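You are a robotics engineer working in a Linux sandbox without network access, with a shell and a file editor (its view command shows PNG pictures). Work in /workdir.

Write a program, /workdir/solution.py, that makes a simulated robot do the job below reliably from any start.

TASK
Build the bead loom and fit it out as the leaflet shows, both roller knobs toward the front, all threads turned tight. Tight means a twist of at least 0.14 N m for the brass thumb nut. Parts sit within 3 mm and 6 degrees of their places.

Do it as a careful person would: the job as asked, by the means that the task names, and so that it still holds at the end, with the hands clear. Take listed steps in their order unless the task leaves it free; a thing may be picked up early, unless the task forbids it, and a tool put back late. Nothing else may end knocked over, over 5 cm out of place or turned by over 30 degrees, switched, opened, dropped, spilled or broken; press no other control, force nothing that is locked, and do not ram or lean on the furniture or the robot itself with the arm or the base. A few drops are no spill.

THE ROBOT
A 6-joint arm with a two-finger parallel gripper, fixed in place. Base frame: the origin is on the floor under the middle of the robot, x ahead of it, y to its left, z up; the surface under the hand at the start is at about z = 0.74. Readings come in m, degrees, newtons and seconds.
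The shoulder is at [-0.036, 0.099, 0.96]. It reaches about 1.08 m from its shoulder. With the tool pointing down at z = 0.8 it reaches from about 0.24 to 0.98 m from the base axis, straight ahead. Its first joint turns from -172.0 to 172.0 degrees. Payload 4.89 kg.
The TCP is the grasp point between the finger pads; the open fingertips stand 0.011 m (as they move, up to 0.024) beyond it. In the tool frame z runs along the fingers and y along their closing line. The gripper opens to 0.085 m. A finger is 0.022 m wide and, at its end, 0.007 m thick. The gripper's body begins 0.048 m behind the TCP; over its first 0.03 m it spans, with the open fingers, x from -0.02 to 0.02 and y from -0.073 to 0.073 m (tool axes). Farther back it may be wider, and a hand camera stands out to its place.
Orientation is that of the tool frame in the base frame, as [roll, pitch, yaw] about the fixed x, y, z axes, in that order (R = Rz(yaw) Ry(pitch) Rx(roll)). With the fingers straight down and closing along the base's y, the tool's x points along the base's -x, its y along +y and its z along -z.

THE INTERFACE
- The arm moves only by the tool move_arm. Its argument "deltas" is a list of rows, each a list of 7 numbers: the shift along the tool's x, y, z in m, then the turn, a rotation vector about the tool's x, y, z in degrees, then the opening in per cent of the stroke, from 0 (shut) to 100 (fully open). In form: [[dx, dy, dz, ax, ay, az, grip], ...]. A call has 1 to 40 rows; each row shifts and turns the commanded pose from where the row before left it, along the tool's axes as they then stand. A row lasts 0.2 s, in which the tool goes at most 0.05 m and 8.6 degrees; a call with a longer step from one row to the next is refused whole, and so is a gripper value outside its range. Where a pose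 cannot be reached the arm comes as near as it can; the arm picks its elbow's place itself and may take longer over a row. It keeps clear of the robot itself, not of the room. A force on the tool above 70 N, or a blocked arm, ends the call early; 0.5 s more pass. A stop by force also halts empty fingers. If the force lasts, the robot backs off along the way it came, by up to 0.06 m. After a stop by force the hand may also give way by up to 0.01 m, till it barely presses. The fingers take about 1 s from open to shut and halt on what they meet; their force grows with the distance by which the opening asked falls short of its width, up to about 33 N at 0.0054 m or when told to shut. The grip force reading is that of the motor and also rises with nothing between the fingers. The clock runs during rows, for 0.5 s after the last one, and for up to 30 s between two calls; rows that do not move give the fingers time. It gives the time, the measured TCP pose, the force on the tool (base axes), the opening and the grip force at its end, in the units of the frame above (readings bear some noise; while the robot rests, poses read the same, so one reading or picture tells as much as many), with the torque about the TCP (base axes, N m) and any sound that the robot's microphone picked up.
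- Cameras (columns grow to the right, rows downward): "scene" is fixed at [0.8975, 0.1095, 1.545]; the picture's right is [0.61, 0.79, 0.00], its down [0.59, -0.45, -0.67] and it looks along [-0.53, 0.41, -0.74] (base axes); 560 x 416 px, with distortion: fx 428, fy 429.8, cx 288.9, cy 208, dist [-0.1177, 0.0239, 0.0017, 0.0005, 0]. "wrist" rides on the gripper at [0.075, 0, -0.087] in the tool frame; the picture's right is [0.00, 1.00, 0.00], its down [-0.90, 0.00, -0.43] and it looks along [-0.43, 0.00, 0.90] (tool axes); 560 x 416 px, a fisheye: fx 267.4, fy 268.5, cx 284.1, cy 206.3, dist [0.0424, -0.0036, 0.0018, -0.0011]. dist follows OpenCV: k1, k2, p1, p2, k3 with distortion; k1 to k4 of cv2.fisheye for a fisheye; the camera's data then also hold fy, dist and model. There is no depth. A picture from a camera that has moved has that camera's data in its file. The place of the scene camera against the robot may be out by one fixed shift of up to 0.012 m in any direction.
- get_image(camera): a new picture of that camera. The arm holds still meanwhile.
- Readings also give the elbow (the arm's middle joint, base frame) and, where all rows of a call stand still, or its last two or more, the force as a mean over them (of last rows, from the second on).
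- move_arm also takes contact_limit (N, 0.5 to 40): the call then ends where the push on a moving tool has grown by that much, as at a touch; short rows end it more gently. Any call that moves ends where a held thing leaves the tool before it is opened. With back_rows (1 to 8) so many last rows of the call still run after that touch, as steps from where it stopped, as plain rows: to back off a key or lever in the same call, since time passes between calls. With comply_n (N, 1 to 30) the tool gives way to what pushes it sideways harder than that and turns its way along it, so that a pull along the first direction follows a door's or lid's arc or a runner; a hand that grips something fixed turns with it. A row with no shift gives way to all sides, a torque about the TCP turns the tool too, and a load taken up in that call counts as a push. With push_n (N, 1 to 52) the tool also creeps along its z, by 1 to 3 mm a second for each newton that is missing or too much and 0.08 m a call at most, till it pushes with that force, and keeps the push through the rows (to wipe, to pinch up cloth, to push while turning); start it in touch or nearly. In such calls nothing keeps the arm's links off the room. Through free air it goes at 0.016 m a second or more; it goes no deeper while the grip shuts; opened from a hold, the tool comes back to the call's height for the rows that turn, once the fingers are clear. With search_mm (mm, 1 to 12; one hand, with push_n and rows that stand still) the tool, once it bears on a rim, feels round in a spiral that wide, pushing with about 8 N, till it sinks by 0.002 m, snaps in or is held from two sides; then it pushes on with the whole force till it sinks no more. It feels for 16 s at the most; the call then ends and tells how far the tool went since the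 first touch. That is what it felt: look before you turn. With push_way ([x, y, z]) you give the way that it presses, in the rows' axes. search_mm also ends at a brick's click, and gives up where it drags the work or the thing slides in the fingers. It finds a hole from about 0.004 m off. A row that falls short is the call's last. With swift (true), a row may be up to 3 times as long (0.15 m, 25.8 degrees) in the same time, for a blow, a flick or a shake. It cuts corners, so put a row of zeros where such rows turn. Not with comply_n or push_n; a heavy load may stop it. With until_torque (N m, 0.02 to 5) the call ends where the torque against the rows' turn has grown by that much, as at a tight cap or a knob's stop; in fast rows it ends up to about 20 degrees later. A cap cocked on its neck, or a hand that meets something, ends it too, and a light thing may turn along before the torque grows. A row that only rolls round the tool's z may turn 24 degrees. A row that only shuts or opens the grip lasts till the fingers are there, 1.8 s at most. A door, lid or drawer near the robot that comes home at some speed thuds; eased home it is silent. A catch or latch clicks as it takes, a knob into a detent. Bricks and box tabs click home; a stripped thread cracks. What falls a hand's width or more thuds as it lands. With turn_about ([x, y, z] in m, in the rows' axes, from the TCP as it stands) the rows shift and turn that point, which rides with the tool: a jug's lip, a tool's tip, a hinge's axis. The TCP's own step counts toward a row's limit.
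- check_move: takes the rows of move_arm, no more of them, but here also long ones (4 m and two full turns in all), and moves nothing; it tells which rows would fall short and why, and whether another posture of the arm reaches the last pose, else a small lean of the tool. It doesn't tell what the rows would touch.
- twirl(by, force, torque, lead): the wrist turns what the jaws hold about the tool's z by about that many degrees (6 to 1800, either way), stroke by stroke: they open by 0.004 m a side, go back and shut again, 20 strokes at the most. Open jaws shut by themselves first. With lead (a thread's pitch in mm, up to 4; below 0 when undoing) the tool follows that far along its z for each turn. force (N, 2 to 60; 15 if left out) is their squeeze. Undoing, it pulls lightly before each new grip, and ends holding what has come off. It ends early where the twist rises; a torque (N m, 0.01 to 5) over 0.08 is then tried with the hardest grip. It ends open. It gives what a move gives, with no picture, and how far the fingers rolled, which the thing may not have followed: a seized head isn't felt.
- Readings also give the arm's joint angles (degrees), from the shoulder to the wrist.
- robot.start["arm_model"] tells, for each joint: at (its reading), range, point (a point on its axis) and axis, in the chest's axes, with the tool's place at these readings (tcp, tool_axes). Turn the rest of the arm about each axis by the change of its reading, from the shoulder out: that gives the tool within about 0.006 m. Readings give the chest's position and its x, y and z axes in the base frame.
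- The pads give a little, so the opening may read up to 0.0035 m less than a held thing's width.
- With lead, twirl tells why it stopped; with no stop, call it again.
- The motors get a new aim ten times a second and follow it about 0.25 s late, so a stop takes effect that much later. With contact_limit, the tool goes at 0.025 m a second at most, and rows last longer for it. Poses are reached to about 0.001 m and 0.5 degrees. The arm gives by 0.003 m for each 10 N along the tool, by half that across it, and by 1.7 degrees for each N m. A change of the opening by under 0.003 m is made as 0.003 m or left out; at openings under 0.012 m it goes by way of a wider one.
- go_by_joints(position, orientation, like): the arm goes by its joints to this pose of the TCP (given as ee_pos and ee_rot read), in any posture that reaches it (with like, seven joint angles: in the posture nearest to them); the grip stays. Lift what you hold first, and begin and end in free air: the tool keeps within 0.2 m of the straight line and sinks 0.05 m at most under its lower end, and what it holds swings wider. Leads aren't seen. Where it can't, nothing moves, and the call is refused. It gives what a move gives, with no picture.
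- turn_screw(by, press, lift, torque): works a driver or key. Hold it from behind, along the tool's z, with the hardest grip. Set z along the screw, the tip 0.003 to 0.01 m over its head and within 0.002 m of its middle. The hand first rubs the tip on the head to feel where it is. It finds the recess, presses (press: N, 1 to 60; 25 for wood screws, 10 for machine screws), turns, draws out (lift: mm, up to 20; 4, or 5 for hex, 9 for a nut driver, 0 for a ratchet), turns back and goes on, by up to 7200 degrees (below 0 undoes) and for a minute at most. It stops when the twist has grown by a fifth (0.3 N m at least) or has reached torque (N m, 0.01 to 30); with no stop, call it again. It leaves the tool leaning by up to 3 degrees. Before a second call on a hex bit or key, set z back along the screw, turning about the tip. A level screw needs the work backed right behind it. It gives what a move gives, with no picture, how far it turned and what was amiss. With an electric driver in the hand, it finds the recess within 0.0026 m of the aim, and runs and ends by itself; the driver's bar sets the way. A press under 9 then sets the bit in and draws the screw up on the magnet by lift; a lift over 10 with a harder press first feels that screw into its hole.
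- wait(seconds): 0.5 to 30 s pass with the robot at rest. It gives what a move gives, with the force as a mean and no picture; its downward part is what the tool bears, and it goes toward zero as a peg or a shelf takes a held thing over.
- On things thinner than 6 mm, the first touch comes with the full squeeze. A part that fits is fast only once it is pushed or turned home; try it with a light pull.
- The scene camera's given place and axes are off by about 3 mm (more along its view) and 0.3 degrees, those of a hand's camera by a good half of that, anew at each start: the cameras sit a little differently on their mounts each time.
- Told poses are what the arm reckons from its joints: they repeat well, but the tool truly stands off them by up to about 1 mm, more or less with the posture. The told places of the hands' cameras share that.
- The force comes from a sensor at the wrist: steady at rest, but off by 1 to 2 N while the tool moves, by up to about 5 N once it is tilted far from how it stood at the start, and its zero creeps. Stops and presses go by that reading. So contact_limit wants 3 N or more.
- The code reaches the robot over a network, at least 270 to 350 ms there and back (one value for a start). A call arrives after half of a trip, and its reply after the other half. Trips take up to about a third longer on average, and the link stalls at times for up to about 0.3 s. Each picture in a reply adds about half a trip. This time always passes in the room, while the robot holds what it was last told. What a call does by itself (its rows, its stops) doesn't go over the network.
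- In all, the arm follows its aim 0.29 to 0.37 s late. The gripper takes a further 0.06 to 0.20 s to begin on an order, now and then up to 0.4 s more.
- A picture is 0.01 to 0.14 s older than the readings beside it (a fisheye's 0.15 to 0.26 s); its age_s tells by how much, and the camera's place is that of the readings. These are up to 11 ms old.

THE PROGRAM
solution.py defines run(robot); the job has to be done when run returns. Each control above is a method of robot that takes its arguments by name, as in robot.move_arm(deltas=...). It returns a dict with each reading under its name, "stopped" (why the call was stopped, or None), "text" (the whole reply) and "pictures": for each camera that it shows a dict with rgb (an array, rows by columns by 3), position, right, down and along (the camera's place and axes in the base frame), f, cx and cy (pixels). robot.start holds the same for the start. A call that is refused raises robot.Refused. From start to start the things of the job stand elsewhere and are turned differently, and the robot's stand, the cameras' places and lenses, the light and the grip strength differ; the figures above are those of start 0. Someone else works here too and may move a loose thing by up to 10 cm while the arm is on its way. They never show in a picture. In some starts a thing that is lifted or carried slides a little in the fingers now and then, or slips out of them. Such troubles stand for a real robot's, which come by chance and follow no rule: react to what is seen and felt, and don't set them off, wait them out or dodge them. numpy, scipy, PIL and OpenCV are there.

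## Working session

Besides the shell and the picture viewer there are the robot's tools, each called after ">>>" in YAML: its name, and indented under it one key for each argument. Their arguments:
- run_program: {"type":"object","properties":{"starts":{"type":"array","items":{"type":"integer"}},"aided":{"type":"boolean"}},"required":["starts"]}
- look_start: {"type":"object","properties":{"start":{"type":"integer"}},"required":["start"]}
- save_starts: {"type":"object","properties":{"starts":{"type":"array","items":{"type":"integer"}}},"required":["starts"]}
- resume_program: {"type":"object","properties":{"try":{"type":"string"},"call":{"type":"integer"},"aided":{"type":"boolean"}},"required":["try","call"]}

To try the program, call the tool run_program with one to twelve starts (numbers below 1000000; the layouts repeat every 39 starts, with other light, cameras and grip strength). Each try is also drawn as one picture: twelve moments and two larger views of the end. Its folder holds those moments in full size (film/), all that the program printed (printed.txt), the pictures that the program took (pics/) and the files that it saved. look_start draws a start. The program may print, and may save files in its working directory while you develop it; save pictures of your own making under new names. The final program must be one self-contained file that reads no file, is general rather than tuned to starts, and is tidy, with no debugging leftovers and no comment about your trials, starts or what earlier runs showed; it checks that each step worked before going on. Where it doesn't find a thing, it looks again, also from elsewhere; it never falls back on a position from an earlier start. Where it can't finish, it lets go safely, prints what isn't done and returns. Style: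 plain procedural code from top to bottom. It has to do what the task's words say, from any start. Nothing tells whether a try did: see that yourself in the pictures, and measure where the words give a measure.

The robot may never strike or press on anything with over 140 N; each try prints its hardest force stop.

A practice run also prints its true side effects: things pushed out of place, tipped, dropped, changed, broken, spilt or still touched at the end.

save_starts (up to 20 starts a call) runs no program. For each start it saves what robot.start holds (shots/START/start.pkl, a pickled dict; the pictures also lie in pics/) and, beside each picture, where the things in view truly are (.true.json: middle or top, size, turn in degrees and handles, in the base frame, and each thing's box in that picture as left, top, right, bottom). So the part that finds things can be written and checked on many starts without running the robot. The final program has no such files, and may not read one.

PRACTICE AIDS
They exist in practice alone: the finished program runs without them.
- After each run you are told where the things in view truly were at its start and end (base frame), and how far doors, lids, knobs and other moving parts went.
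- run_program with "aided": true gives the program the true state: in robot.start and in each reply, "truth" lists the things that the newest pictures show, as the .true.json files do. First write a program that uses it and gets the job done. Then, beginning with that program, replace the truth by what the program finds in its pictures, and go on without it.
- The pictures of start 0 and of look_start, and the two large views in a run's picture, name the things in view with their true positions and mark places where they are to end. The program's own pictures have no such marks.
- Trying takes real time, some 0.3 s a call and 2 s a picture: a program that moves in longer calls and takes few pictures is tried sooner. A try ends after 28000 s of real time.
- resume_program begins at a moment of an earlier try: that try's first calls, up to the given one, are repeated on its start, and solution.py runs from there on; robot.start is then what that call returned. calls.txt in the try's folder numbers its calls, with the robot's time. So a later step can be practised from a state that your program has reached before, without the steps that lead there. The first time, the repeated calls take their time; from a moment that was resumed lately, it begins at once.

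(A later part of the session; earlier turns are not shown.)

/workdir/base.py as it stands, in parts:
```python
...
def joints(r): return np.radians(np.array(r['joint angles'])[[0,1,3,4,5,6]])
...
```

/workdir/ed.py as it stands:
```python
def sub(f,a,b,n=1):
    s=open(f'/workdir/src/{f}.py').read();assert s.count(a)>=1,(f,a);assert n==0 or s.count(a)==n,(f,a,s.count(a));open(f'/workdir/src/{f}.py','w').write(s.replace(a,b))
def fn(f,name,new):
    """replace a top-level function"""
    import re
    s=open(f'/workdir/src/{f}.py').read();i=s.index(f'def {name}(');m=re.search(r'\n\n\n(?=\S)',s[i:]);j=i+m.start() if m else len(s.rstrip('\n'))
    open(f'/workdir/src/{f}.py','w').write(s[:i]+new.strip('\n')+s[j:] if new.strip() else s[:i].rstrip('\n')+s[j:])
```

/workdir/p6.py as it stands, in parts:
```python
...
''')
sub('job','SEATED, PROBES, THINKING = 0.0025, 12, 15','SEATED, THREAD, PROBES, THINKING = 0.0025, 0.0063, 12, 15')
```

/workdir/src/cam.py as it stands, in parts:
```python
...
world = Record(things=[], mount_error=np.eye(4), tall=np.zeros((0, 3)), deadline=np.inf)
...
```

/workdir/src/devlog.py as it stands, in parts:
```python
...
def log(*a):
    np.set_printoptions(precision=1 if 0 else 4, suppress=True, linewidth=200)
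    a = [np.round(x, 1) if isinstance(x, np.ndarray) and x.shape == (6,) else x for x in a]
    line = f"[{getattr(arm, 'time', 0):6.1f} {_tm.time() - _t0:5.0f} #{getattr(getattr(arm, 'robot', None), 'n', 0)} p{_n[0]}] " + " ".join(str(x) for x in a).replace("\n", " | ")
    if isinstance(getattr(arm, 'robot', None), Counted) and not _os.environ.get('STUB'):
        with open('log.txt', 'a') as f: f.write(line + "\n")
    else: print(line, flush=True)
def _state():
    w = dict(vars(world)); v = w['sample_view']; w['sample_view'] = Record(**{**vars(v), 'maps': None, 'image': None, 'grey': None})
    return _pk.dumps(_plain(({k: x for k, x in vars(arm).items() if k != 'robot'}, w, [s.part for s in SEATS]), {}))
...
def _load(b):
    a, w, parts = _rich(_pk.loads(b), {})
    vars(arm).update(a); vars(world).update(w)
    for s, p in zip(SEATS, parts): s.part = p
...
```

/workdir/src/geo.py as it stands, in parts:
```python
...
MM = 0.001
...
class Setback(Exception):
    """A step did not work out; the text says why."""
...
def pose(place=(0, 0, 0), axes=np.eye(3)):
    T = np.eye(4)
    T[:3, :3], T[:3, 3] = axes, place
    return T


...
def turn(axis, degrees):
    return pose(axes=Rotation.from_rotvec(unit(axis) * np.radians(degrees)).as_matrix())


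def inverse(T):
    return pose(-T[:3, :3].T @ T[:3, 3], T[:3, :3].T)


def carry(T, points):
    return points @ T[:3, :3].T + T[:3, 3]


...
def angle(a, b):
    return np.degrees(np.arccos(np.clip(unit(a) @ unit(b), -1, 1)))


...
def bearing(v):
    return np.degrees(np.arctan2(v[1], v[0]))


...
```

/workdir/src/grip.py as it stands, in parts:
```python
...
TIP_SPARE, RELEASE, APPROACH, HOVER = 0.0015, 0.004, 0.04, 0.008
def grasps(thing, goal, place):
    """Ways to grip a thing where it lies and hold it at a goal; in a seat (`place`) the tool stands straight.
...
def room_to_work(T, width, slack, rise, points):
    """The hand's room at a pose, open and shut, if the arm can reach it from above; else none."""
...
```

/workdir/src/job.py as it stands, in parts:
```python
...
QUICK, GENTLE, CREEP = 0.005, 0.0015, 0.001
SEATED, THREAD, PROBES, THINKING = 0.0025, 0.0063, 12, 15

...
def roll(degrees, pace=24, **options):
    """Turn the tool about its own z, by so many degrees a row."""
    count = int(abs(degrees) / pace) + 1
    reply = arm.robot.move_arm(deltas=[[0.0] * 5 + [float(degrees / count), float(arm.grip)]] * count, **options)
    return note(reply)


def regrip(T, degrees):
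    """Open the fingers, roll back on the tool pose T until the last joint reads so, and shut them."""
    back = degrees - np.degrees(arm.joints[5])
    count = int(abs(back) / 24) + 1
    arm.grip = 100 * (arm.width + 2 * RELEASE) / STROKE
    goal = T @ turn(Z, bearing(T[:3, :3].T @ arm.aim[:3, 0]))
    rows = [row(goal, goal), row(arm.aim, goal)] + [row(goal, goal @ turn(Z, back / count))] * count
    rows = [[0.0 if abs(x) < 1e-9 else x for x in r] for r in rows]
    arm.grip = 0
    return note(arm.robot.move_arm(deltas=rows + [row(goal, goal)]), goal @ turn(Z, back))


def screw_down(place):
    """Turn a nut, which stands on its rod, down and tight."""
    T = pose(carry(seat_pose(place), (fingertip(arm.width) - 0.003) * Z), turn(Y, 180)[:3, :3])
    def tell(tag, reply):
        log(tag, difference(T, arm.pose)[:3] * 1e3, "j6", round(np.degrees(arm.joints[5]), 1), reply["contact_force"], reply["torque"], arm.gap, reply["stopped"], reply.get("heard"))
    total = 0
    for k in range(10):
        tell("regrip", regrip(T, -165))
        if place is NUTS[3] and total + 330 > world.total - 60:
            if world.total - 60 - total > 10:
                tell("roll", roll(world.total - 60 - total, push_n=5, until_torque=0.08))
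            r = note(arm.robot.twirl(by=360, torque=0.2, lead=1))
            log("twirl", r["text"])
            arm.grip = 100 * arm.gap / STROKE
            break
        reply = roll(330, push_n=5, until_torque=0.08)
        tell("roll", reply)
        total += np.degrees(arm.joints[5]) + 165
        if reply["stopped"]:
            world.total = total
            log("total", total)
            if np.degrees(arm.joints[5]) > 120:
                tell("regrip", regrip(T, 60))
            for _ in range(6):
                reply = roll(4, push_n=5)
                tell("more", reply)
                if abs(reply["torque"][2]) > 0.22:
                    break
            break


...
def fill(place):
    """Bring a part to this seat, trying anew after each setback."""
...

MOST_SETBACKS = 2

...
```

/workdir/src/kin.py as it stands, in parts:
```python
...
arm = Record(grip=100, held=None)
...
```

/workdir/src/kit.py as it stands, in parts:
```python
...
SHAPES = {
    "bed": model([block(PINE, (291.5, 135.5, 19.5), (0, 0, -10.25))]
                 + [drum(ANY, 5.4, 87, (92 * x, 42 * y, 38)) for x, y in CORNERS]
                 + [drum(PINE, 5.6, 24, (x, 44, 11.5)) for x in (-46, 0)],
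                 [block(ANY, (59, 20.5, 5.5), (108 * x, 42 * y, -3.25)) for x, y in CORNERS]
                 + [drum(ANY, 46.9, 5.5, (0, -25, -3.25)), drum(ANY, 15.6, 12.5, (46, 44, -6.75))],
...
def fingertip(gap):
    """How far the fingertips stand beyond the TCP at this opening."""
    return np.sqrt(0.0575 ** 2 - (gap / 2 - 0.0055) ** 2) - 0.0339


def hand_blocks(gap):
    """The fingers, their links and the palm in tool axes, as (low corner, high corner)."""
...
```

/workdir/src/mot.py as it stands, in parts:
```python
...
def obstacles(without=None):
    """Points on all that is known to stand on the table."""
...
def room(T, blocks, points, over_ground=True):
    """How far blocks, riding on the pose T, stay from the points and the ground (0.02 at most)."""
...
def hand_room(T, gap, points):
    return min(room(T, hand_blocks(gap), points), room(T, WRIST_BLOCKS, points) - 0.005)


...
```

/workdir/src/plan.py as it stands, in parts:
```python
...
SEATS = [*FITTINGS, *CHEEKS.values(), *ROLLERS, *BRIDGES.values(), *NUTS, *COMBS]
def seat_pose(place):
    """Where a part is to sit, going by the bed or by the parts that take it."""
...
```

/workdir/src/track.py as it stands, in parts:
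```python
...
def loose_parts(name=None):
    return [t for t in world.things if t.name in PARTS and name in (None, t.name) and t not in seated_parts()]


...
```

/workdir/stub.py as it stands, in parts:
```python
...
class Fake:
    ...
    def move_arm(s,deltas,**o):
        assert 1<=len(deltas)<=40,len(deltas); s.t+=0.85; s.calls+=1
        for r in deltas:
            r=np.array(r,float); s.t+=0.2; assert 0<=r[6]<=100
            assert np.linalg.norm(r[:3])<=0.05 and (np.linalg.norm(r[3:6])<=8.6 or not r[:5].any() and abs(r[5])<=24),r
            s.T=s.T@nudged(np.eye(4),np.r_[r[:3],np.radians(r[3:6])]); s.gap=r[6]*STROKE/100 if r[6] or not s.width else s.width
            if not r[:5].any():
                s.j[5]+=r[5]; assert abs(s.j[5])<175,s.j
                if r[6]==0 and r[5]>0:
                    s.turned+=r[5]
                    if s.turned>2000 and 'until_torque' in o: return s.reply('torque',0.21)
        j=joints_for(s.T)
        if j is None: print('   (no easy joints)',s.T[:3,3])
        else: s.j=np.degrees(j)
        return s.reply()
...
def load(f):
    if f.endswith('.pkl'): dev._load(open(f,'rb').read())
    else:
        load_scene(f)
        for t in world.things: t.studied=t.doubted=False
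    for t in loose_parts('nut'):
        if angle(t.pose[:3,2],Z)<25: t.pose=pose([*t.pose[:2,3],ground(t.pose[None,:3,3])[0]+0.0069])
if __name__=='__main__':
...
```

>>> resume_program:
  try: "014_start19"
  call: 141

```text
start 19: the program ran to its end; ended at 616 s after 60 calls; force stops 0; side effects: none; picture: runs/019_start19/film.png
truly, at the start (base frame, m): bead loom bed middle [0.665, 0.064, 0.791], turned -45.0 degrees; loom cheek middle [0.396, 0.359, 0.779], turned 36.0 degrees; loom cheek middle [0.451, 0.41, 0.779], turned 25.0 degrees; loom cheek middle [0.534, 0.211, 0.779], turned -86.0 degrees; loom cheek middle [0.342, 0.174, 0.779], turned -98.0 degrees; warp roller middle [0.761, -0.145, 0.76], turned -45.0 degrees; loom bridge middle [0.395, 0.254, 0.754], turned 132.0 degrees; warp comb middle [0.841, -0.226, 0.761], turned -45.0 degrees; warp roller middle [0.801, -0.185, 0.76], turned -45.0 degrees; loom bridge middle [0.441, 0.177, 0.754], turned -45.0 degrees; warp comb middle [0.924, -0.207, 0.759], turned 79.0 degrees; red thread spool middle [0.866, -0.025, 0.766], turned -45.0 degrees; blue thread spool middle [0.929, -0.057, 0.766], turned 52.0 degrees; yellow needle case middle [0.939, -0.098, 0.778], turned -45.0 degrees; seed bead tin middle [0.967, -0.156, 0.761], turned 1.0 degrees; brass thumb nut middle [0.783, -0.046, 0.751], turned 47.0 degrees
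truly, at the end (base frame, m): bead loom bed middle [0.66, 0.063, 0.791], turned -45.0 degrees; loom cheek middle [0.396, 0.359, 0.779], turned 36.0 degrees; loom cheek middle [0.451, 0.41, 0.779], turned 25.0 degrees; loom cheek middle [0.707, -0.043, 0.786], turned -45.0 degrees; loom cheek middle [0.766, 0.017, 0.786], turned -45.0 degrees; warp roller middle [0.741, -0.027, 0.806], turned -45.0 degrees; loom bridge middle [0.737, -0.013, 0.824], turned -45.0 degrees; warp comb middle [0.841, -0.226, 0.761], turned -45.0 degrees; warp roller middle [0.801, -0.185, 0.76], turned -45.0 degrees; loom bridge middle [0.441, 0.177, 0.754], turned -45.0 degrees; warp comb middle [0.924, -0.207, 0.759], turned 79.0 degrees; red thread spool middle [0.866, -0.025, 0.766], turned -45.0 degrees; blue thread spool middle [0.929, -0.057, 0.766], turned 52.0 degrees; yellow needle case middle [0.939, -0.098, 0.778], turned -45.0 degrees; seed bead tin middle [0.967, -0.156, 0.761], turned 1.0 degrees; brass thumb nut middle [0.783, -0.046, 0.751], turned 47.0 degrees
```

```bash
cd /workdir; cat runs/019_start19/log.txt | cut -c1-900; cat runs/019_start19/printed.txt | tail; grep -h RESULT so/*
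```

```text
[ 394.5     8 #142 p0] CHECKPOINT 4
[ 394.5     8 #142 p0] PLAN True nut [ 0.8827 -0.178   0.7555] 3.09 0.022 [-0.     -0.     20.8364] lean 2 0 [0.7547 0.028  0.8372]
[ 405.5    50 #145 p1] pick nut 0.68 [-0.2 -0.  -0.   0.1  0.2  2.3]
[ 411.3    75 #147 p1]    gap 0.0212 0.022 [-1.1 -0.5  0.2  2.5  4.9 -9. ]
[ 417.5   117 #150 p2] hold nut [0.53 0.54 0.09 0.27 0.19 0.18 0.54 0.55 0.59 0.59 0.3  0.26 0.57 0.57] [ 0.1  0.1  0.1  0.2  0.3 -0. ]
[ 417.5   117 #150 p2] loom 0.77 [-0.2  0.  -0.1  0.1  0.3 -1.3]
[ 424.0   183 #152 p2]    lowered [ 0.7  0.5 -0.   2.2  5.8 -4.9] [0.1, 0.0, 0.9]
[ 428.4   233 #153 p2] regrip [-0.0709  0.1361 -0.3197] j6 -165.0 [1.4, 2.4, 0.4] [-0.01, 0.05, 0.01] 0.0208 None None
[ 432.9   342 #154 p2] roll [-0.2709 -0.0639 -1.3197] j6 165.2 [-0.1, 1.3, 5.2] [0.01, 0.1, 0.02] 0.0212 None None
[ 438.6   392 #155 p2] regrip [-0.1709  0.3361 -2.1197] j6 -165.4 [0.7, 1.7, 1.0] [-0.12, 0.05, 0.01] 0.0212 None None
[ 443.5   500 #156 p2] roll [-0.3709 -0.0639 -3.3197] j6 165.0 [0.0, 1.3, 5.5] [-0.06, 0.16, 0.01] 0.0212 None None
[ 449.0   539 #157 p2] regrip [ 0.3291 -0.2639 -1.9197] j6 -165.1 [0.5, 0.6, 1.1] [0.02, 0.0, 0.01] 0.0212 None None
[ 453.3   621 #158 p2] roll [ 0.4291 -0.1639 -2.9197] j6 164.8 [-0.4, 0.9, 4.0] [-0.08, 0.05, 0.02] 0.0212 None None
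[ 458.8   660 #159 p2] regrip [ 0.5291 -0.2639 -1.3197] j6 -165.2 [-0.1, -0.9, -0.1] [-0.04, 0.04, 0.02] 0.0212 None None
[ 463.7   756 #160 p2] roll [ 0.3291 -0.1639 -2.5197] j6 164.7 [-1.1, 0.6, 5.0] [-0.15, 0.03, 0.02] 0.0212 None None
[ 469.3   799 #161 p2] regrip [-0.7709  0.2361 -2.5197] j6 -164.9 [-0.5, -0.8, 0.7] [-0.09, 0.01, 0.01] 0.0212 None None
[ 474.2   898 #162 p2] roll [-0.5709 -0.2639 -3.5197] j6 165.5 [-2.7, -1.1, 5.8] [-0.04, 0.03, 0.02] 0.0212 None None
[ 479.9   939 #163 p2] regrip [-0.1709  0.3361 -2.0197] j6 -165.5 [-0.5, -1.9, 0.9] [-0.1, 0.08, -0.01] 0.0216 None None
[ 484.3  1004 #164 p2] roll [ 0.0291 -0.0639 -3.1197] j6 164.6 [-1.7, -2.6, 5.1] [0.0, 0.18, 0.02] 0.0216 None None
[ 490.3  1040 #165 p2] regrip [ 0.2291  0.4361 -2.2197] j6 -165.0 [0.8, 0.4, 0.6] [-0.13, 0.1, 0.0] 0.0212 None None
[ 493.4  1083 #166 p2] roll [ 0.8291  0.0361 -2.8197] j6 15.6 [-1.4, 0.7, 0.9] [-0.08, -0.12, -0.08] 0.0212 stopped in row 10: the torque grew by the amount asked; the commanded pose is now the measured one None
[ 493.4  1083 #166 p2] total 2160.4
[ 494.6  1094 #167 p2] more [ 0.8291  0.0361 -2.8197] j6 17.0 [0.5, 1.2, 2.8] [-0.24, 0.06, 0.13] 0.0212 None None
[ 495.9  1105 #168 p2] more [ 0.8291  0.0361 -2.9197] j6 20.9 [-0.2, 1.0, 4.9] [-0.12, 0.11, 0.2] 0.0212 None None
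[ 497.1  1117 #169 p2] more [ 0.8291  0.0361 -2.9197] j6 24.6 [-0.2, 0.5, 5.1] [-0.08, 0.15, 0.22] 0.0212 None None
[ 498.4  1129 #170 p2] more [ 0.8291  0.0361 -2.9197] j6 28.8 [-0.2, 0.5, 5.3] [-0.08, 0.06, 0.29] 0.0212 None None
[ 502.7  1149 #173 p3] loom 0.73 [ 0.6  0.5 -0.   0.   0.3  2.5]
[ 502.7  1149 #173 p3] seated nut 0.65 [  0.   -0.1   0.7  10.7 -13.1  -0. ]
[ 502.7  1149 #173 p3] CHECKPOINT 5
[ 502.7  1149 #173 p3] PLAN True nut [ 0.8558 -0.1032  0.7554] 3.18 0.022 [-0.      0.     20.8364] lean 3 0 [ 0.6959 -0.0309  0.8372]
[ 506.0  1156 #174 p3]    off aim [ -0.4  -0.8  -2.    4.8  -1.3 -11. ]
[ 507.2  1161 #176 p4] pick nut 0.71 [-0.3  0.1  0.  -0.  -0.  -0.1]
[ 513.3  1176 #178 p4]    gap 0.0216 0.022 [-1.1  0.   0.  -3.3  2.1 -0.8]
[ 517.8  1196 #181 p5] hold nut [0.61 0.61 0.26 0.27 0.14 0.22 0.61 0.61 0.61 0.61 0.24 0.29 0.61 0.58] [-0.2  0.  -0.2  0.3  0.1 -0. ]
[ 517.8  1196 #181 p5] loom 0.79 [ 0.1 -0.5 -0.  -0.1  0.1 -1.6]
[ 524.0  1222 #183 p5]    lowered [-0.5 -0.2 -0.1 -1.9  1.4  4.6] [0.5, 0.7, 1.2]
[ 529.0  1247 #184 p5] regrip [-0.2909 -0.4003  0.0175] j6 -165.0 [0.1, 0.3, 0.9] [-0.23, 0.1, 0.02] 0.0212 None None
[ 533.5  1294 #185 p5] roll [-0.1909 -0.2003 -0.7825] j6 164.9 [-1.1, 0.5, 5.0] [-0.15, 0.06, 0.01] 0.0212 None None
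[ 539.1  1324 #186 p5] regrip [-0.0909 -0.3003 -1.2825] j6 -164.7 [-1.3, -2.2, 1.6] [-0.08, 0.05, -0.02] 0.0212 None None
[ 545.4  1387 #187 p5] roll [ 0.0091 -0.2003 -2.4825] j6 164.9 [-2.0, -2.5, 5.4] [0.06, 0.19, 0.02] 0.0212 None None
[ 551.0  1416 #188 p5] regrip [-0.0909 -0.0003 -1.3825] j6 -164.8 [-1.2, -1.3, 1.2] [-0.21, 0.07, -0.02] 0.0216 None None
[ 557.3  1482 #189 p5] roll [-0.0909 -0.0003 -2.2825] j6 165.1 [-2.6, -2.0, 5.3] [0.0, 0.12, 0.0] 0.0216 None None
[ 562.8  1510 #190 p5] regrip [-0.0909  0.0997 -1.0825] j6 -164.7 [-1.3, -1.2, 0.2] [-0.2, 0.04, 0.02] 0.0212 None None
[ 567.3  1553 #191 p5] roll [ 0.0091  0.1997 -1.9825] j6 165.1 [-2.1, -0.9, 2.9] [-0.22, 0.11, 0.01] 0.0212 None None
[ 573.1  1578 #192 p5] regrip [ 0.0091 -0.0003 -1.0825] j6 -165.1 [0.6, 0.2, 0.9] [-0.08, 0.11, -0.03] 0.0212 None None
[ 578.5  1643 #193 p5] roll [-0.1909  0.2997 -1.9825] j6 165.1 [-0.5, 0.8, 4.9] [-0.14, 0.24, 0.0] 0.0212 None None
[ 584.2  1674 #194 p5] regrip [ 0.2091  0.0997 -1.4825] j6 -165.1 [0.9, 1.1, 1.3] [-0.05, 0.11, 0.01] 0.0216 None None
[ 588.8  1729 #195 p5] roll [ 0.0091 -0.0003 -2.7825] j6 165.1 [-1.2, 0.7, 6.2] [-0.08, 0.06, -0.01] 0.0216 None None
[ 594.6  1765 #196 p5] regrip [ 0.2091  0.0997 -1.1825] j6 -164.9 [0.1, 1.0, 1.2] [-0.09, -0.04, 0.0] 0.0212 None None
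[ 596.9  1793 #197 p5] roll [-0.0909  0.0997 -1.4825] j6 -45.0 [0.9, 0.5, 2.6] [-0.04, 0.15, 0.0] 0.0212 None None
[ 611.8  1936 #198 p5] twirl time: 611.8 | ee_pos: [0.6959, -0.0315, 0.8541] | ee_rot: [-180.0, -0.2, 125.9] | contact_force: [0.3, 0.5, 0.7] | mean force: [0.32, 0.7, 0.72] | torque: [-0.08, 0.01, -0.01] | finger_gap: 0.032 | grip_force: 0.0 | joint angles: [-15.0, 29.4, 0.0, 97.2, 126.4, 89.9, 39.1] | elbow: [0.2629, -0.0467, 1.3299] | chest position: [-0.0001, -0.0001, 0.9601] | chest axes: [[1.0, 0.0, 0.0], [0.0, 1.0, 0.0], [0.0, 0.0, 1.0]] | fingers rolled: 78.0 | strokes: 3 | stopped: the twist at the wrist rose to the torque asked for
[ 615.5  1950 #201 p6] loom 0.79 [-0.1  0.5 -0.  -0.   0.   0.1]
[ 615.5  1950 #201 p6] seated nut 0.65 [ -0.2   0.2   1.2 -18.5  -8.4   0. ]
RESULT FAIL runs/010_start14 the comb could not be put in place {} 141 cpu
RESULT FAIL runs/011_start21 the bridge could not be put in place {'bridge': 1, 'comb': 1} 14 cpu
RESULT FAIL runs/011_start24 the nut could not be put in place {} 23 cpu
RESULT FAIL runs/011_start37 the nut could not be put in place {} 66 cpu
RESULT FAIL runs/011_start4 the comb could not be put in place {} 244 cpu
RESULT FAIL runs/011_start8 the comb could not be put in place {} 69 cpu
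RESULT FAIL runs/014_start19/state55.pkl the comb could not be put in place {} 333 cpu
RESULT FAIL runs/014_start7/state59.pkl the nut could not be put in place {} 64 cpu
```

```bash
cd /workdir; cat > p7.py <<'EOF'
from ed import *
fn('job','screw_down','''
def screw_down(place):
    """Turn a nut, which stands on its rod, down and tight."""
    T = pose(carry(seat_pose(place), (fingertip(arm.width) - 0.002) * Z), turn(Y, 180)[:3, :3])
    first, last = free_roll(T)
    turned, twist = 0, 0
    while twist < TIGHT:
        if turned > THREAD_TURN + 1000:
            raise Setback("the nut turns without getting tight")
        if turned == 0 or np.degrees(arm.joints[5]) > last - 8:
            idle = regrip(T, first)["torque"][2]
            if abs(arm.gap - arm.width) > 0.003:
                raise Setback("the nut is not on its rod")
        start = np.degrees(arm.joints[5])
        if twist > 0.06:
            reply = roll(4, push_n=5)
            twist = reply["torque"][2] - np.clip(idle, 0, 0.03)
        else:
            reply = roll(last - start, push_n=5, until_torque=0.08)
            twist = 0.08 * bool(reply["stopped"])
        turned += max(1, np.degrees(arm.joints[5]) - start)
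        log("   turned", round(turned), round(twist, 2), reply["torque"], reply["contact_force"], reply.get("heard"))  # dev
    if turned < THREAD_TURN / 2:
        raise Setback("the nut jammed on its rod")
''')
sub('job','def regrip(T, degrees):','''def free_roll(T):
    """The first and last reading of the last joint between which the hand has room to roll at this pose."""
    points, now = obstacles(), np.degrees(arm.joints[5])
    here = T @ turn(Z, bearing(T[:3, :3].T @ arm.pose[:3, 0]))
    blocked = [a for a in range(-180, 181, 15) if abs(a) == 180
               or hand_room(here @ turn(Z, a - now), arm.width + 2 * RELEASE, points) < MM]
    return max(a for a in blocked if a < now) + 15, min(a for a in blocked if a >= now) - 15


def regrip(T, degrees):''')
sub('job','SEATED, THREAD, PROBES, THINKING = 0.0025, 0.0063, 12, 15','SEATED, PROBES, THINKING = 0.0025, 12, 15\nTHREAD, THREAD_TURN, TIGHT = 0.0063, 2160, 0.2')
EOF
python3 p7.py; sed -i "s/if s.turned>2000 and 'until_torque' in o: return s.reply('torque',0.21)/if s.turned>2160: return s.reply('torque' if 'until_torque' in o else None,0.21)/" stub.py
for f in so/*; do echo "== $f"; grep -v "PLAN True" $f | cut -c1-170 | sed 's/ #0 p0//' | uniq -f3 | head -22; done
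```

```text
== so/010_start14.txt
[   0.0     3] PLAN False tin [0.8613 0.5569 0.7625] 3.87 0.0455 [ 0.8056  0.8056 11.2028] lean 15 15 [0.5832 0.4263 0.753 ]
[  46.3     9] PLAN False needle case [0.7834 0.5951 0.7791] 4.24 0.0145 [-7.5236  0.     28.0783] lean 15 15 [0.5832 0.4263 0.77  ]
[  92.9    10] PLAN False blue spool [0.8294 0.659  0.7539] 3.0 0.026 [11.1376 -0.     16.7944] lean 45 45 [0.5832 0.4263 0.7577]
[ 213.7    12] PLAN False cheek [0.3325 0.4278 0.7498] 3.57 0.057 [ -0.     -12.3301  23.6438] lean 45 45 [0.3312 0.4143 0.7714]
[ 265.9    13] PLAN False cheek [0.0317 0.5284 0.7495] 3.4 0.057 [-0.     13.8862 12.636 ] lean 30 60 [0.0912 0.5343 0.7794]
Setback: the comb has slid in the fingers
[ 742.9    19] SETBACK the comb has slid in the fingers
Setback: there is no way to take a comb
[ 763.3    80] SETBACK there is no way to take a comb
Setback: there is no way to take a comb
[ 768.3   141] SETBACK there is no way to take a comb
RESULT FAIL runs/010_start14 the comb could not be put in place {} 141 cpu
== so/011_start21.txt
[   0.0     2] PLAN False tin [0.7771 0.4911 0.7589] 3.93 0.0455 [-1.1393 -0.     11.2028] lean 0 15 [0.409  0.2774 0.753 ]
[ 174.4     9] PLAN False cheek [-0.0678  0.3807  0.7495] 3.44 0.057 [ 0.     13.1853 16.8501] lean 30 60 [0.001  0.4694 0.7795]
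[ 298.6    11] PLAN False bridge [0.1547 0.2548 0.7532] 2.92 0.02 [-16.5    -12.0599  20.8884] lean 26 30 [0.145  0.4334 0.7539]
Setback: there is no free way for the arm
[ 307.8    12] SETBACK there is no free way for the arm
Setback: there is no free way for the arm
[ 310.7    13] SETBACK in free_hand there is no free way for the arm
Setback: there is no free way for the arm
[ 313.6    14] SETBACK in free_hand there is no free way for the arm
Setback: there is no way to take a bridge
[ 335.0    14] SETBACK there is no way to take a bridge
Setback: there is no way to take a bridge
[ 340.0    14] SETBACK there is no way to take a bridge
RESULT FAIL runs/011_start21 the bridge could not be put in place {'bridge': 1, 'comb': 1} 14 cpu
== so/011_start24.txt
[   0.0     3] PLAN False tin [0.8177 0.6828 0.7605] 2.5 0.0455 [ 4.3222 -2.4954 10.6477] lean 30 45 [0.5569 0.433  0.753 ]
[  42.7     9] PLAN False needle case [0.7328 0.6458 0.7779] 4.23 0.0145 [-7.5236  0.     28.0783] lean 16 15 [0.5569 0.433  0.77  ]
[ 125.0    11] PLAN False cheek [0.2764 0.5979 0.7695] 3.9 0.057 [ 0.      8.6183 25.7604] lean 7 60 [0.3049 0.433  0.7714]
[ 483.5    17] PLAN False nut [0.683  0.6841 0.7469] 3.03 0.022 [ 0.      3.5388 19.7027] lean 15 15 [0.1969 0.649  0.755 ]
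Setback: there is no way to take a nut
[ 580.9    21] SETBACK there is no way to take a nut
Setback: there is no way to take a nut
[ 584.1    22] SETBACK there is no way to take a nut
Setback: there is no way to take a nut
[ 587.2    23] SETBACK there is no way to take a nut
RESULT FAIL runs/011_start24 the nut could not be put in place {} 23 cpu
== so/011_start37.txt
[   0.0     4] PLAN False tin [0.8409 0.6824 0.7602] 1.61 0.0455 [ 7.7791 -7.7791 16.6581] lean 34 45 [0.5476 0.4555 0.753 ]
[  41.5    11] PLAN False needle case [0.7828 0.6453 0.7784] 4.24 0.0145 [ 7.5236  0.     28.0783] lean 15 15 [0.5476 0.4555 0.77  ]
[  81.9    12] PLAN False blue spool [0.8508 0.3796 0.7536] 1.35 0.026 [18.2702 -4.8955 10.9204] lean 33 60 [0.5596 0.4315 0.7577]
[ 135.2    13] PLAN False red spool [0.7315 0.7006 0.7538] 3.88 0.026 [ 15.0257   0.     -12.3083] lean 15 15 [0.5476 0.4555 0.753 ]
[ 164.2    14] PLAN False red spool [0.5476 0.4555 0.753 ] 2.91 0.026 [13.7186  0.      7.9204] lean 30 60 [0.5476 0.4555 0.7577]
[ 547.0    20] PLAN False nut [0.8839 0.5301 0.7469] 2.61 0.022 [-0.905   0.     19.5676] lean 30 30 [0.5836 0.4315 0.7469]
[ 650.1    26] PLAN False nut [0.7899 0.4013 0.7523] 2.02 0.022 [14.9467  0.     15.2483] lean 30 60 [0.5836 0.4315 0.7469]
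Setback: the nut has slid in the fingers
[ 693.0    32] SETBACK the nut has slid in the fingers
Setback: the nut has slid in the fingers
[ 719.5    34] SETBACK the nut has slid in the fingers
Setback: there is no way to take a nut
[ 735.7    66] SETBACK there is no way to take a nut
RESULT FAIL runs/011_start37 the nut could not be put in place {} 66 cpu
== so/011_start4.txt
[ 142.4     5] PLAN False cheek [-0.0211  0.5178  0.7527] 4.76 0.063 [-0.    -9.386  0.   ] lean 5 0 [0.1151 0.4756 0.757 ]
[ 164.9     8] PLAN False cheek [0.1151 0.4756 0.757 ] 3.44 0.057 [  0.     -13.7443  19.4012] lean 45 45 [0.1151 0.4756 0.7795]
[ 211.2    10] PLAN False cheek [-0.0112  0.4405  0.7502] 5.07 0.057 [-0.     10.7996 -0.    ] lean 0 0 [0.0671 0.4516 0.757 ]
[ 240.4    11] PLAN False cheek [0.0671 0.4516 0.757 ] 3.38 0.057 [-0.     13.8862 12.636 ] lean 30 60 [0.0671 0.4516 0.7795]
   (no easy joints) [0.0671 0.439  0.7959]
[ 708.9    60] PLAN False comb [0.756  0.3341 0.7625] 5.04 0.006 [-0.      0.     23.5456] lean 2 0 [0.4871 0.5236 0.751 ]
Setback: there is no way to take a comb
[ 734.1   153] SETBACK there is no way to take a comb
Setback: there is no way to take a comb
[ 739.1   200] SETBACK there is no way to take a comb
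Setback: there is no way to take a comb
[ 744.1   246] SETBACK there is no way to take a comb
RESULT FAIL runs/011_start4 the comb could not be put in place {} 244 cpu
== so/011_start8.txt
[   0.0     3] PLAN False tin [0.8115 0.5636 0.762 ] 3.87 0.0455 [-1.1005  0.2949 11.2028] lean 15 15 [0.4727 0.3213 0.753 ]
[  85.8     8] PLAN False red spool [0.5876 0.5234 0.7624] 3.89 0.026 [ 8.8486  0.     15.3262] lean 16 30 [0.4727 0.3213 0.7577]
[ 201.1    11] PLAN False cheek [0.1646 0.607  0.7499] 4.85 0.063 [ 4.    -9.386  0.   ] lean 0 0 [0.1607 0.5253 0.757 ]
[ 222.9    12] PLAN False cheek [0.1607 0.5253 0.757 ] 3.18 0.057 [  0.     -15.8862   9.1719] lean 30 60 [0.1607 0.5253 0.7795]
[ 681.1    21] PLAN False comb [0.8414 0.4051 0.7484] 3.12 0.048 [18.5426 -0.      8.    ] lean 7 0 [0.1247 0.4413 0.7511]
[ 705.3    22] PLAN False comb [0.1247 0.4413 0.7511] 0.6 0.048 [20.1116 -0.     14.4548] lean 45 45 [0.1247 0.4413 0.7591]
Setback: there is no way to take a comb
[ 774.5    38] SETBACK there is no way to take a comb
Setback: there is no way to take a comb
[ 777.6    53] SETBACK there is no way to take a comb
Setback: there is no way to take a comb
[ 780.8    69] SETBACK there is no way to take a comb
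RESULT FAIL runs/011_start8 the comb could not be put in place {} 69 cpu
== so/013_start15.txt
[ 120.9     3] PLAN False tin [0.8125 0.5616 0.762 ] 3.87 0.0455 [ 1.1005  0.2949 11.2028] lean 15 15 [0.5373 0.3672 0.753 ]
Traceback (most recent call last):
  File "/workdir/stub.py", line 53, in <module>
    if not place.part: fill(place)
                       ~~~~^^^^^^^
  File "src/job.py", line 311, in fill
    if not thing.studied and (not seats or thing.name == "comb"):
           ^^^^^^^^^^^^^
AttributeError: 'Record' object has no attribute 'studied'
== so/013_start27.txt
Traceback (most recent call last):
  File "/workdir/stub.py", line 53, in <module>
    if not place.part: fill(place)
                       ~~~~^^^^^^^
  File "src/job.py", line 311, in fill
    if not thing.studied and (not seats or thing.name == "comb"):
           ^^^^^^^^^^^^^
AttributeError: 'Record' object has no attribute 'studied'
== so/014_start19.txt
[ 138.5     4] PLAN False tin [ 0.9666 -0.1563  0.7612] 3.87 0.0455 [ 1.1005  0.2949 11.2028] lean 15 15 [0.5085 0.3278 0.7611]
[ 557.9    19] PLAN False nut [ 0.7825 -0.0455  0.7506] 1.66 0.022 [16.2458  0.     15.9983] lean 30 60 [0.4965 0.0518 0.7469]
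[ 676.8    86] PLAN False comb [ 0.8413 -0.2264  0.7616] 5.03 0.006 [-0.      0.     23.5456] lean 2 0 [0.5085 0.1838 0.7591]
Setback: there is no way to take a comb
[ 696.8   211] SETBACK there is no way to take a comb
Setback: there is no way to take a comb
[ 701.8   273] SETBACK there is no way to take a comb
Setback: there is no way to take a comb
[ 706.8   335] SETBACK there is no way to take a comb
RESULT FAIL runs/014_start19/state55.pkl the comb could not be put in place {} 333 cpu
== so/014_start7.txt
[ 122.5     5] PLAN False tin [0.731  0.6459 0.7598] 3.68 0.0455 [ 2.1408 -0.     11.708 ] lean 10 30 [0.0965 0.5769 0.7611]
[ 552.3    21] PLAN False nut [0.7435 0.5698 0.7506] 3.45 0.022 [13.8364  0.      2.    ] lean 0 0 [0.0845 0.5649 0.7586]
[ 576.1    27] PLAN False nut [0.0845 0.5649 0.7586] 1.67 0.022 [16.2458  0.     15.9983] lean 30 60 [0.0845 0.5649 0.755 ]
Setback: the nut has slid in the fingers
[ 613.0    29] SETBACK the nut has slid in the fingers
Setback: the nut has slid in the fingers
[ 645.3    31] SETBACK the nut has slid in the fingers
Setback: there is no way to take a nut
[ 661.4    64] SETBACK there is no way to take a nut
RESULT FAIL runs/014_start7/state59.pkl the nut could not be put in place {} 64 cpu
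```

```bash
cd /workdir; python3 - <<'EOF'
s=open('stub.py').read()
s=s.replace("""        for t in world.things: t.studied=t.doubted=False
""","""    for t in world.things: t.studied=getattr(t,'studied',False); t.doubted=False
""")
s=s.replace("""            if not place.part: fill(place)
""","""            if not place.part:
                if os.environ.get('DUMP'): open(f"so/{os.environ['DUMP']}_{SEATS.index(place)}.pkl",'wb').write(dev._state())
                fill(place)
""")
s=s.replace("if f.endswith('.pkl'): dev._load(open(f,'rb').read())","if f.endswith('.pkl'): dev._load(open(f,'rb').read()); world.deadline=np.inf")
s=s.replace("    for t in loose_parts('nut'):\n","    for t in loose_parts('nut') if f.startswith(('runs/010','runs/011')) else []:\n")
open('stub.py','w').write(s)
EOF
sed -i 's/^MOST_SETBACKS = 2/MOST_SETBACKS = 0/' src/job.py
cat > stuball.sh <<'EOF'
#!/bin/bash
# ./stuball.sh file...
printf '%s\n' "$@" | xargs -P 2 -I{} sh -c 'n=$(echo {} | cut -d/ -f2); DUMP=$n timeout 500 python3 stub.py {} > so/$n.txt 2>&1'
EOF
chmod +x stuball.sh; time ./stuball.sh runs/014_start19/state55.pkl runs/014_start7/state59.pkl runs/011_start21 runs/011_start24 runs/010_start14 runs/011_start8; ls so
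```

```text
010_start14.txt
010_start14_0.pkl
010_start14_1.pkl
010_start14_10.pkl
010_start14_11.pkl
010_start14_12.pkl
010_start14_13.pkl
010_start14_14.pkl
010_start14_15.pkl
010_start14_16.pkl
010_start14_2.pkl
010_start14_3.pkl
010_start14_4.pkl
010_start14_5.pkl
010_start14_6.pkl
010_start14_7.pkl
010_start14_8.pkl
010_start14_9.pkl
011_start21.txt
011_start21_0.pkl
011_start21_1.pkl
011_start21_10.pkl
011_start21_11.pkl
011_start21_2.pkl
011_start21_3.pkl
011_start21_4.pkl
011_start21_5.pkl
011_start21_6.pkl
011_start21_7.pkl
011_start21_8.pkl
011_start21_9.pkl
011_start24.txt
011_start24_0.pkl
011_start24_1.pkl
011_start24_10.pkl
011_start24_11.pkl
011_start24_12.pkl
011_start24_13.pkl
011_start24_14.pkl
011_start24_15.pkl
011_start24_2.pkl
011_start24_3.pkl
011_start24_4.pkl
011_start24_5.pkl
011_start24_6.pkl
011_start24_7.pkl
011_start24_8.pkl
011_start24_9.pkl
011_start37.txt
011_start4.txt
011_start8.txt
011_start8_0.pkl
011_start8_1.pkl
011_start8_10.pkl
011_start8_11.pkl
011_start8_12.pkl
011_start8_13.pkl
011_start8_14.pkl
011_start8_15.pkl
011_start8_16.pkl
011_start8_17.pkl
011_start8_2.pkl
011_start8_3.pkl
011_start8_4.pkl
011_start8_5.pkl
011_start8_6.pkl
011_start8_7.pkl
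011_start8_8.pkl
011_start8_9.pkl
013_start15.txt
013_start27.txt
014_start19.txt
014_start19_0.pkl
014_start19_1.pkl
014_start19_10.pkl
014_start19_11.pkl
014_start19_12.pkl
014_start19_13.pkl
014_start19_14.pkl
014_start19_15.pkl
014_start19_16.pkl
014_start19_2.pkl
014_start19_3.pkl
014_start19_4.pkl
014_start19_5.pkl
014_start19_6.pkl
014_start19_7.pkl
014_start19_8.pkl
014_start19_9.pkl
014_start7.txt
014_start7_0.pkl
014_start7_1.pkl
014_start7_10.pkl
014_start7_11.pkl
014_start7_12.pkl
014_start7_13.pkl
014_start7_14.pkl
014_start7_15.pkl
014_start7_2.pkl
014_start7_3.pkl
014_start7_4.pkl
014_start7_5.pkl
014_start7_6.pkl
014_start7_7.pkl
014_start7_8.pkl
014_start7_9.pkl
real	3m35.941s
user	5m43.753s
sys	0m0.663s
```

```bash
cd /workdir; cat > t30.py <<'EOF'
from stub import *
load('so/014_start19_16.pkl'); place=SEATS[16]
t=[t for t in loose_parts('comb')]
for c in t: print(c.pose[:3,3], angle(c.pose[:3,2],Z))
c=min(t,key=lambda c:angle(c.pose[:3,2],Z)); goal=seat_pose(place)
g=grasps(c,goal,place); print(len(g))
for m,A,w in g[:6]:
    T=goal@A
    print(round(m,2),A[:3,3]*1e3,w,room_to_work(T,w,RELEASE,.04,obstacles(c)))
    for gap in (w,w+.008):
        for o in world.things:
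            r=[room(T,hand_blocks(gap)[k:k+1],carry(o.pose,SHAPES[o.name].points),False) for k in range(11)]
            if min(r)<0.004 and o is not c: print('    ',gap,o.name,np.round(np.array(r)*1e3,1))
    break
for f,k in (('so/011_start24_15.pkl',15),('so/014_start7_15.pkl',15)):
    load(f);place=SEATS[k]; n=loose_parts('nut')[0]; print(f,n.pose[:3,3],angle(n.pose[:3,2],Z),np.hypot(*n.pose[:2,3]))
EOF
python3 t30.py; tail -n 4 so/011_start24.txt so/014_start7.txt so/011_start21.txt| cut -c1-200
```

```text
[ 0.8413 -0.2264  0.7616] 1.8415847268415302
[ 0.924  -0.2071  0.7591] 0.024810726445619647
24
5.03 [-0.      0.     24.5456] 0.006 -0.0037416324989107286
     0.006 bed [ 1.3 -2.1 20.  20.  20.   1.3 -2.1 20.  20.  20.  20. ]
     0.006 roller [ 3.4 20.  20.  20.  20.   8.  20.  20.  20.  20.  20. ]
     0.006 bridge [-3.7  4.5 20.  20.  20.  -3.7  4.5 20.  20.  20.  20. ]
     0.006 cheek [ 3.4 20.  20.  20.  20.   3.4 20.  20.  20.  20.  20. ]
     0.006 cheek [ 3.4 20.  20.  20.  20.   4.2 20.  20.  20.  20.  20. ]
     0.006 nut [ 7.7 14.7 20.  20.  20.  -3.7 -2.2 20.  20.  20.  20. ]
     0.006 nut [-3.7 -2.2 20.  20.  20.   7.8 14.8 20.  20.  20.  20. ]
     0.014 bed [-2.7 -1.  20.  20.  20.  -2.7 -1.  20.  20.  20.  20. ]
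     0.014 roller [ 3.3 20.  20.  20.  20.  11.2 20.  20.  20.  20.  20. ]
     0.014 bridge [-3.7  4.5 20.  20.  20.  -3.7  4.5 20.  20.  20.  20. ]
     0.014 cheek [ 3.4 20.  20.  20.  20.   3.4 20.  20.  20.  20.  20. ]
     0.014 cheek [ 3.3 20.  20.  20.  20.   8.  20.  20.  20.  20.  20. ]
     0.014 nut [11.7 18.7 20.  20.  20.  -3.7 -1.  20.  20.  20.  20. ]
     0.014 nut [-3.7 -0.9 20.  20.  20.  11.8 18.8 20.  20.  20.  20. ]
so/011_start24_15.pkl [0.5866 0.5505 0.7512] 89.98527914317046 0.8044232139593855
so/014_start7_15.pkl [0.7435 0.5698 0.7506] 89.99461041586727 0.9367348631180179
==> so/011_start24.txt <==
[ 495.6    27 #0 p0] PLAN True nut [0.1969 0.649  0.755 ] 2.87 0.022 [-0.     -0.     22.8364] lean 0 0 [0.5155 0.6064 0.8352]
Setback: there is no way to take a nut
[ 567.8    28 #0 p0] SETBACK there is no way to take a nut
RESULT FAIL runs/011_start24 the nut could not be put in place {} 28 cpu

==> so/014_start7.txt <==
[ 591.8    27 #0 p0] PLAN True nut [0.0845 0.5649 0.755 ] 2.8 0.022 [-0.     -0.     22.8364] lean 0 0 [0.423  0.5255 0.8343]
Setback: the nut has slid in the fingers
[ 606.9    27 #0 p0] SETBACK the nut has slid in the fingers
RESULT FAIL runs/014_start7/state59.pkl the nut could not be put in place {} 27 cpu

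==> so/011_start21.txt <==
[ 298.6    13 #0 p0] PLAN False bridge [0.1547 0.2548 0.7532] 2.92 0.02 [-16.5    -12.0599  20.8884] lean 26 30 [0.145  0.4334 0.7539]
Setback: there is no free way for the arm
[ 307.8    13 #0 p0] SETBACK there is no free way for the arm
RESULT FAIL runs/011_start21 the bridge could not be put in place {'comb': 1} 13 cpu
```

```bash
cd /workdir; python3 - <<'EOF'
from ed import *
sub('geo','    return pose(-T[:3, :3].T @ T[:3, 3], T[:3, :3].T)','    return np.linalg.inv(T)')
EOF
rm so/*; time ./stuball.sh runs/014_start19/state55.pkl runs/014_start7/state59.pkl runs/011_start21 runs/011_start24 runs/010_start14 runs/011_start8 runs/011_start4 runs/011_start37 runs/013_start15/state52.pkl runs/013_start27/state60.pkl; grep -h RESULT so/*.txt; for f in so/*.txt; do echo "== $f"; grep -v "PLAN True" $f | cut -c1-170 | sed 's/ #0 p0//' | grep -v -e tin -e spool -e case -e cheek; done
```

```text
RESULT ok runs/010_start14 771 s 270 calls 21 cpu
RESULT FAIL runs/011_start21 the bridge could not be put in place {'comb': 1} 13 cpu
RESULT ok runs/011_start24 756 s 278 calls 43 cpu
RESULT ok runs/011_start37 793 s 282 calls 40 cpu
RESULT ok runs/011_start4 780 s 276 calls 18 cpu
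RESULT ok runs/011_start8 806 s 287 calls 22 cpu
RESULT ok runs/013_start15/state52.pkl 644 s 238 calls 21 cpu
RESULT ok runs/013_start27/state60.pkl 709 s 255 calls 20 cpu
RESULT ok runs/014_start19/state55.pkl 697 s 248 calls 28 cpu
RESULT ok runs/014_start7/state59.pkl 710 s 250 calls 26 cpu
== so/010_start14.txt
[ 733.7    21] PLAN False comb [0.8239 0.353  0.7574] 5.19 0.006 [-0.      0.     13.5456] lean 14 0 [0.5952 0.3903 0.751 ]
[ 733.7    21] PLAN False comb [0.8239 0.353  0.7574] 5.19 0.006 [-0.      0.     13.5456] lean 14 0 [0.5952 0.3903 0.751 ]
RESULT ok runs/010_start14 771 s 270 calls 21 cpu
== so/011_start21.txt
[ 298.6    12] PLAN False bridge [0.1547 0.2548 0.7532] 2.92 0.02 [-16.5    -12.0599  20.8884] lean 26 30 [0.145  0.4334 0.7539]
[ 298.6    13] PLAN False bridge [0.1547 0.2548 0.7532] 2.92 0.02 [-16.5    -12.0599  20.8884] lean 26 30 [0.145  0.4334 0.7539]
Setback: there is no free way for the arm
[ 307.8    13] SETBACK there is no free way for the arm
RESULT FAIL runs/011_start21 the bridge could not be put in place {'comb': 1} 13 cpu
== so/011_start24.txt
[ 474.2    21] PLAN False nut [0.683  0.6841 0.7469] 3.03 0.022 [ 0.      3.5388 19.7027] lean 15 15 [0.1969 0.649  0.755 ]
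[ 474.2    23] PLAN False nut [0.683  0.6841 0.7469] 3.03 0.022 [ 0.      3.5388 19.7027] lean 15 15 [0.1969 0.649  0.755 ]
[ 567.4    30] PLAN False nut [0.5866 0.5505 0.7512] 3.29 0.022 [15.9286  0.     -6.4092] lean 15 15 [0.2209 0.433  0.7587]
[ 567.4    34] PLAN False nut [0.5866 0.5505 0.7512] 3.29 0.022 [15.9286  0.     -6.4092] lean 15 15 [0.2209 0.433  0.7587]
[ 587.0    38] PLAN False nut [0.2209 0.433  0.7587] 1.67 0.022 [16.2458  0.     15.9983] lean 30 60 [0.2209 0.433  0.755 ]
[ 703.3    42] PLAN False comb [0.822  0.5181 0.7605] 4.3 0.006 [-0.     -3.094  27.0017] lean 15 15 [0.2089 0.457  0.7591]
[ 703.3    43] PLAN False comb [0.822  0.5181 0.7605] 4.3 0.006 [-0.     -3.094  27.0017] lean 15 15 [0.2089 0.457  0.7591]
RESULT ok runs/011_start24 756 s 278 calls 43 cpu
== so/011_start37.txt
[ 541.7    25] PLAN False nut [0.8839 0.5301 0.7469] 2.61 0.022 [-0.905   0.     19.5676] lean 30 30 [0.5836 0.4315 0.7469]
[ 541.7    28] PLAN False nut [0.8839 0.5301 0.7469] 2.61 0.022 [-0.905   0.     19.5676] lean 30 30 [0.5836 0.4315 0.7469]
[ 638.0    34] PLAN False nut [0.7899 0.4013 0.7523] 2.02 0.022 [14.9467  0.     15.2483] lean 30 60 [0.5836 0.4315 0.7469]
[ 638.0    37] PLAN False nut [0.7899 0.4013 0.7523] 2.02 0.022 [14.9467  0.     15.2483] lean 30 60 [0.5836 0.4315 0.7469]
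RESULT ok runs/011_start37 793 s 282 calls 40 cpu
== so/011_start4.txt
   (no easy joints) [0.0671 0.439  0.7959]
[ 700.7    16] PLAN False comb [0.8427 0.3128 0.7435] 3.2 0.048 [18.5426 -0.      8.    ] lean 0 0 [0.4511 0.2836 0.743 ]
[ 700.7    17] PLAN False comb [0.8427 0.3128 0.7435] 3.2 0.048 [18.5426 -0.      8.    ] lean 0 0 [0.4511 0.2836 0.743 ]
[ 725.1    17] PLAN False comb [0.4511 0.2836 0.743 ] 0.27 0.048 [21.3395 -0.     12.3204] lean 30 60 [0.4511 0.2836 0.751 ]
RESULT ok runs/011_start4 780 s 276 calls 18 cpu
== so/011_start8.txt
[ 670.1    20] PLAN False comb [0.8414 0.4051 0.7484] 3.15 0.048 [18.5426 -0.      8.    ] lean 7 0 [0.4727 0.3213 0.743 ]
[ 670.1    20] PLAN False comb [0.8414 0.4051 0.7484] 3.15 0.048 [18.5426 -0.      8.    ] lean 7 0 [0.4727 0.3213 0.743 ]
[ 694.1    20] PLAN False comb [0.4727 0.3213 0.743 ] 0.29 0.048 [21.3395 -0.     12.3204] lean 30 60 [0.4727 0.3213 0.751 ]
[ 739.7    21] PLAN False comb [0.7576 0.2985 0.7486] 3.37 0.022 [21.3364 -0.      0.    ] lean 13 0 [0.4727 0.3213 0.743 ]
[ 739.7    22] PLAN False comb [0.7576 0.2985 0.7486] 3.37 0.022 [21.3364 -0.      0.    ] lean 13 0 [0.4727 0.3213 0.743 ]
[ 760.5    22] PLAN False comb [0.4727 0.3213 0.743 ] 0.29 0.048 [21.3395 -0.     12.3204] lean 30 60 [0.4727 0.3213 0.751 ]
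RESULT ok runs/011_start8 806 s 287 calls 22 cpu
== so/013_start15.txt
[ 497.4    16] PLAN False nut [0.7377 0.3048 0.7501] 3.35 0.022 [ 4.      0.     18.3364] lean 14 0 [0.5373 0.3312 0.7469]
[ 497.4    18] PLAN False nut [0.7377 0.3048 0.7501] 3.35 0.022 [ 4.      0.     18.3364] lean 14 0 [0.5373 0.3312 0.7469]
RESULT ok runs/013_start15/state52.pkl 644 s 238 calls 21 cpu
== so/013_start27.txt
[ 488.2    13] PLAN False nut [ 0.6371 -0.2875  0.7562] 3.45 0.022 [-0.      0.     17.3364] lean 7 0 [ 0.4895 -0.1753  0.7469]
[ 488.2    15] PLAN False nut [ 0.6371 -0.2875  0.7562] 3.45 0.022 [-0.      0.     17.3364] lean 7 0 [ 0.4895 -0.1753  0.7469]
[ 599.1    18] PLAN False comb [ 0.5342 -0.4481  0.7624] 4.11 0.006 [-0.      0.     26.0456] lean 10 0 [ 0.4895 -0.1753  0.751 ]
[ 599.1    18] PLAN False comb [ 0.5342 -0.4481  0.7624] 4.11 0.006 [-0.      0.     26.0456] lean 10 0 [ 0.4895 -0.1753  0.751 ]
[ 645.3    19] PLAN False comb [ 0.5101 -0.4874  0.7433] 2.63 0.048 [20.0426 -0.      4.    ] lean 6 0 [ 0.4895 -0.1753  0.743 ]
[ 645.3    20] PLAN False comb [ 0.5101 -0.4874  0.7433] 2.63 0.048 [20.0426 -0.      4.    ] lean 6 0 [ 0.4895 -0.1753  0.743 ]
[ 667.7    20] PLAN False comb [ 0.4895 -0.1753  0.743 ] 0.29 0.048 [21.3395 -0.     12.3204] lean 30 60 [ 0.4895 -0.1753  0.751 ]
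RESULT ok runs/013_start27/state60.pkl 709 s 255 calls 20 cpu
== so/014_start19.txt
[ 453.7    16] PLAN False nut [ 0.827  -0.3007  0.7558] 3.44 0.022 [-0.      0.     17.8364] lean 8 0 [0.4605 0.1838 0.755 ]
[ 453.7    19] PLAN False nut [ 0.827  -0.3007  0.7558] 3.44 0.022 [-0.      0.     17.8364] lean 8 0 [0.4605 0.1838 0.755 ]
[ 553.1    23] PLAN False nut [ 0.7825 -0.0455  0.7506] 1.67 0.022 [16.2458  0.     15.9983] lean 30 60 [0.5085 0.2318 0.755 ]
[ 553.1    25] PLAN False nut [ 0.7825 -0.0455  0.7506] 1.67 0.022 [16.2458  0.     15.9983] lean 30 60 [0.5085 0.2318 0.755 ]
RESULT ok runs/014_start19/state55.pkl 697 s 248 calls 28 cpu
== so/014_start7.txt
[ 543.4    18] PLAN False nut [0.7435 0.5698 0.7506] 3.45 0.022 [13.8364  0.      2.    ] lean 0 0 [0.0965 0.5649 0.7586]
[ 543.4    20] PLAN False nut [0.7435 0.5698 0.7506] 3.45 0.022 [13.8364  0.      2.    ] lean 0 0 [0.0965 0.5649 0.7586]
[ 569.6    23] PLAN False nut [0.0965 0.5649 0.7586] 1.67 0.022 [16.2458  0.     15.9983] lean 30 60 [0.0965 0.5649 0.755 ]
RESULT ok runs/014_start7/state59.pkl 710 s 250 calls 26 cpu
real	2m13.936s
user	4m18.281s
sys	0m0.752s
```

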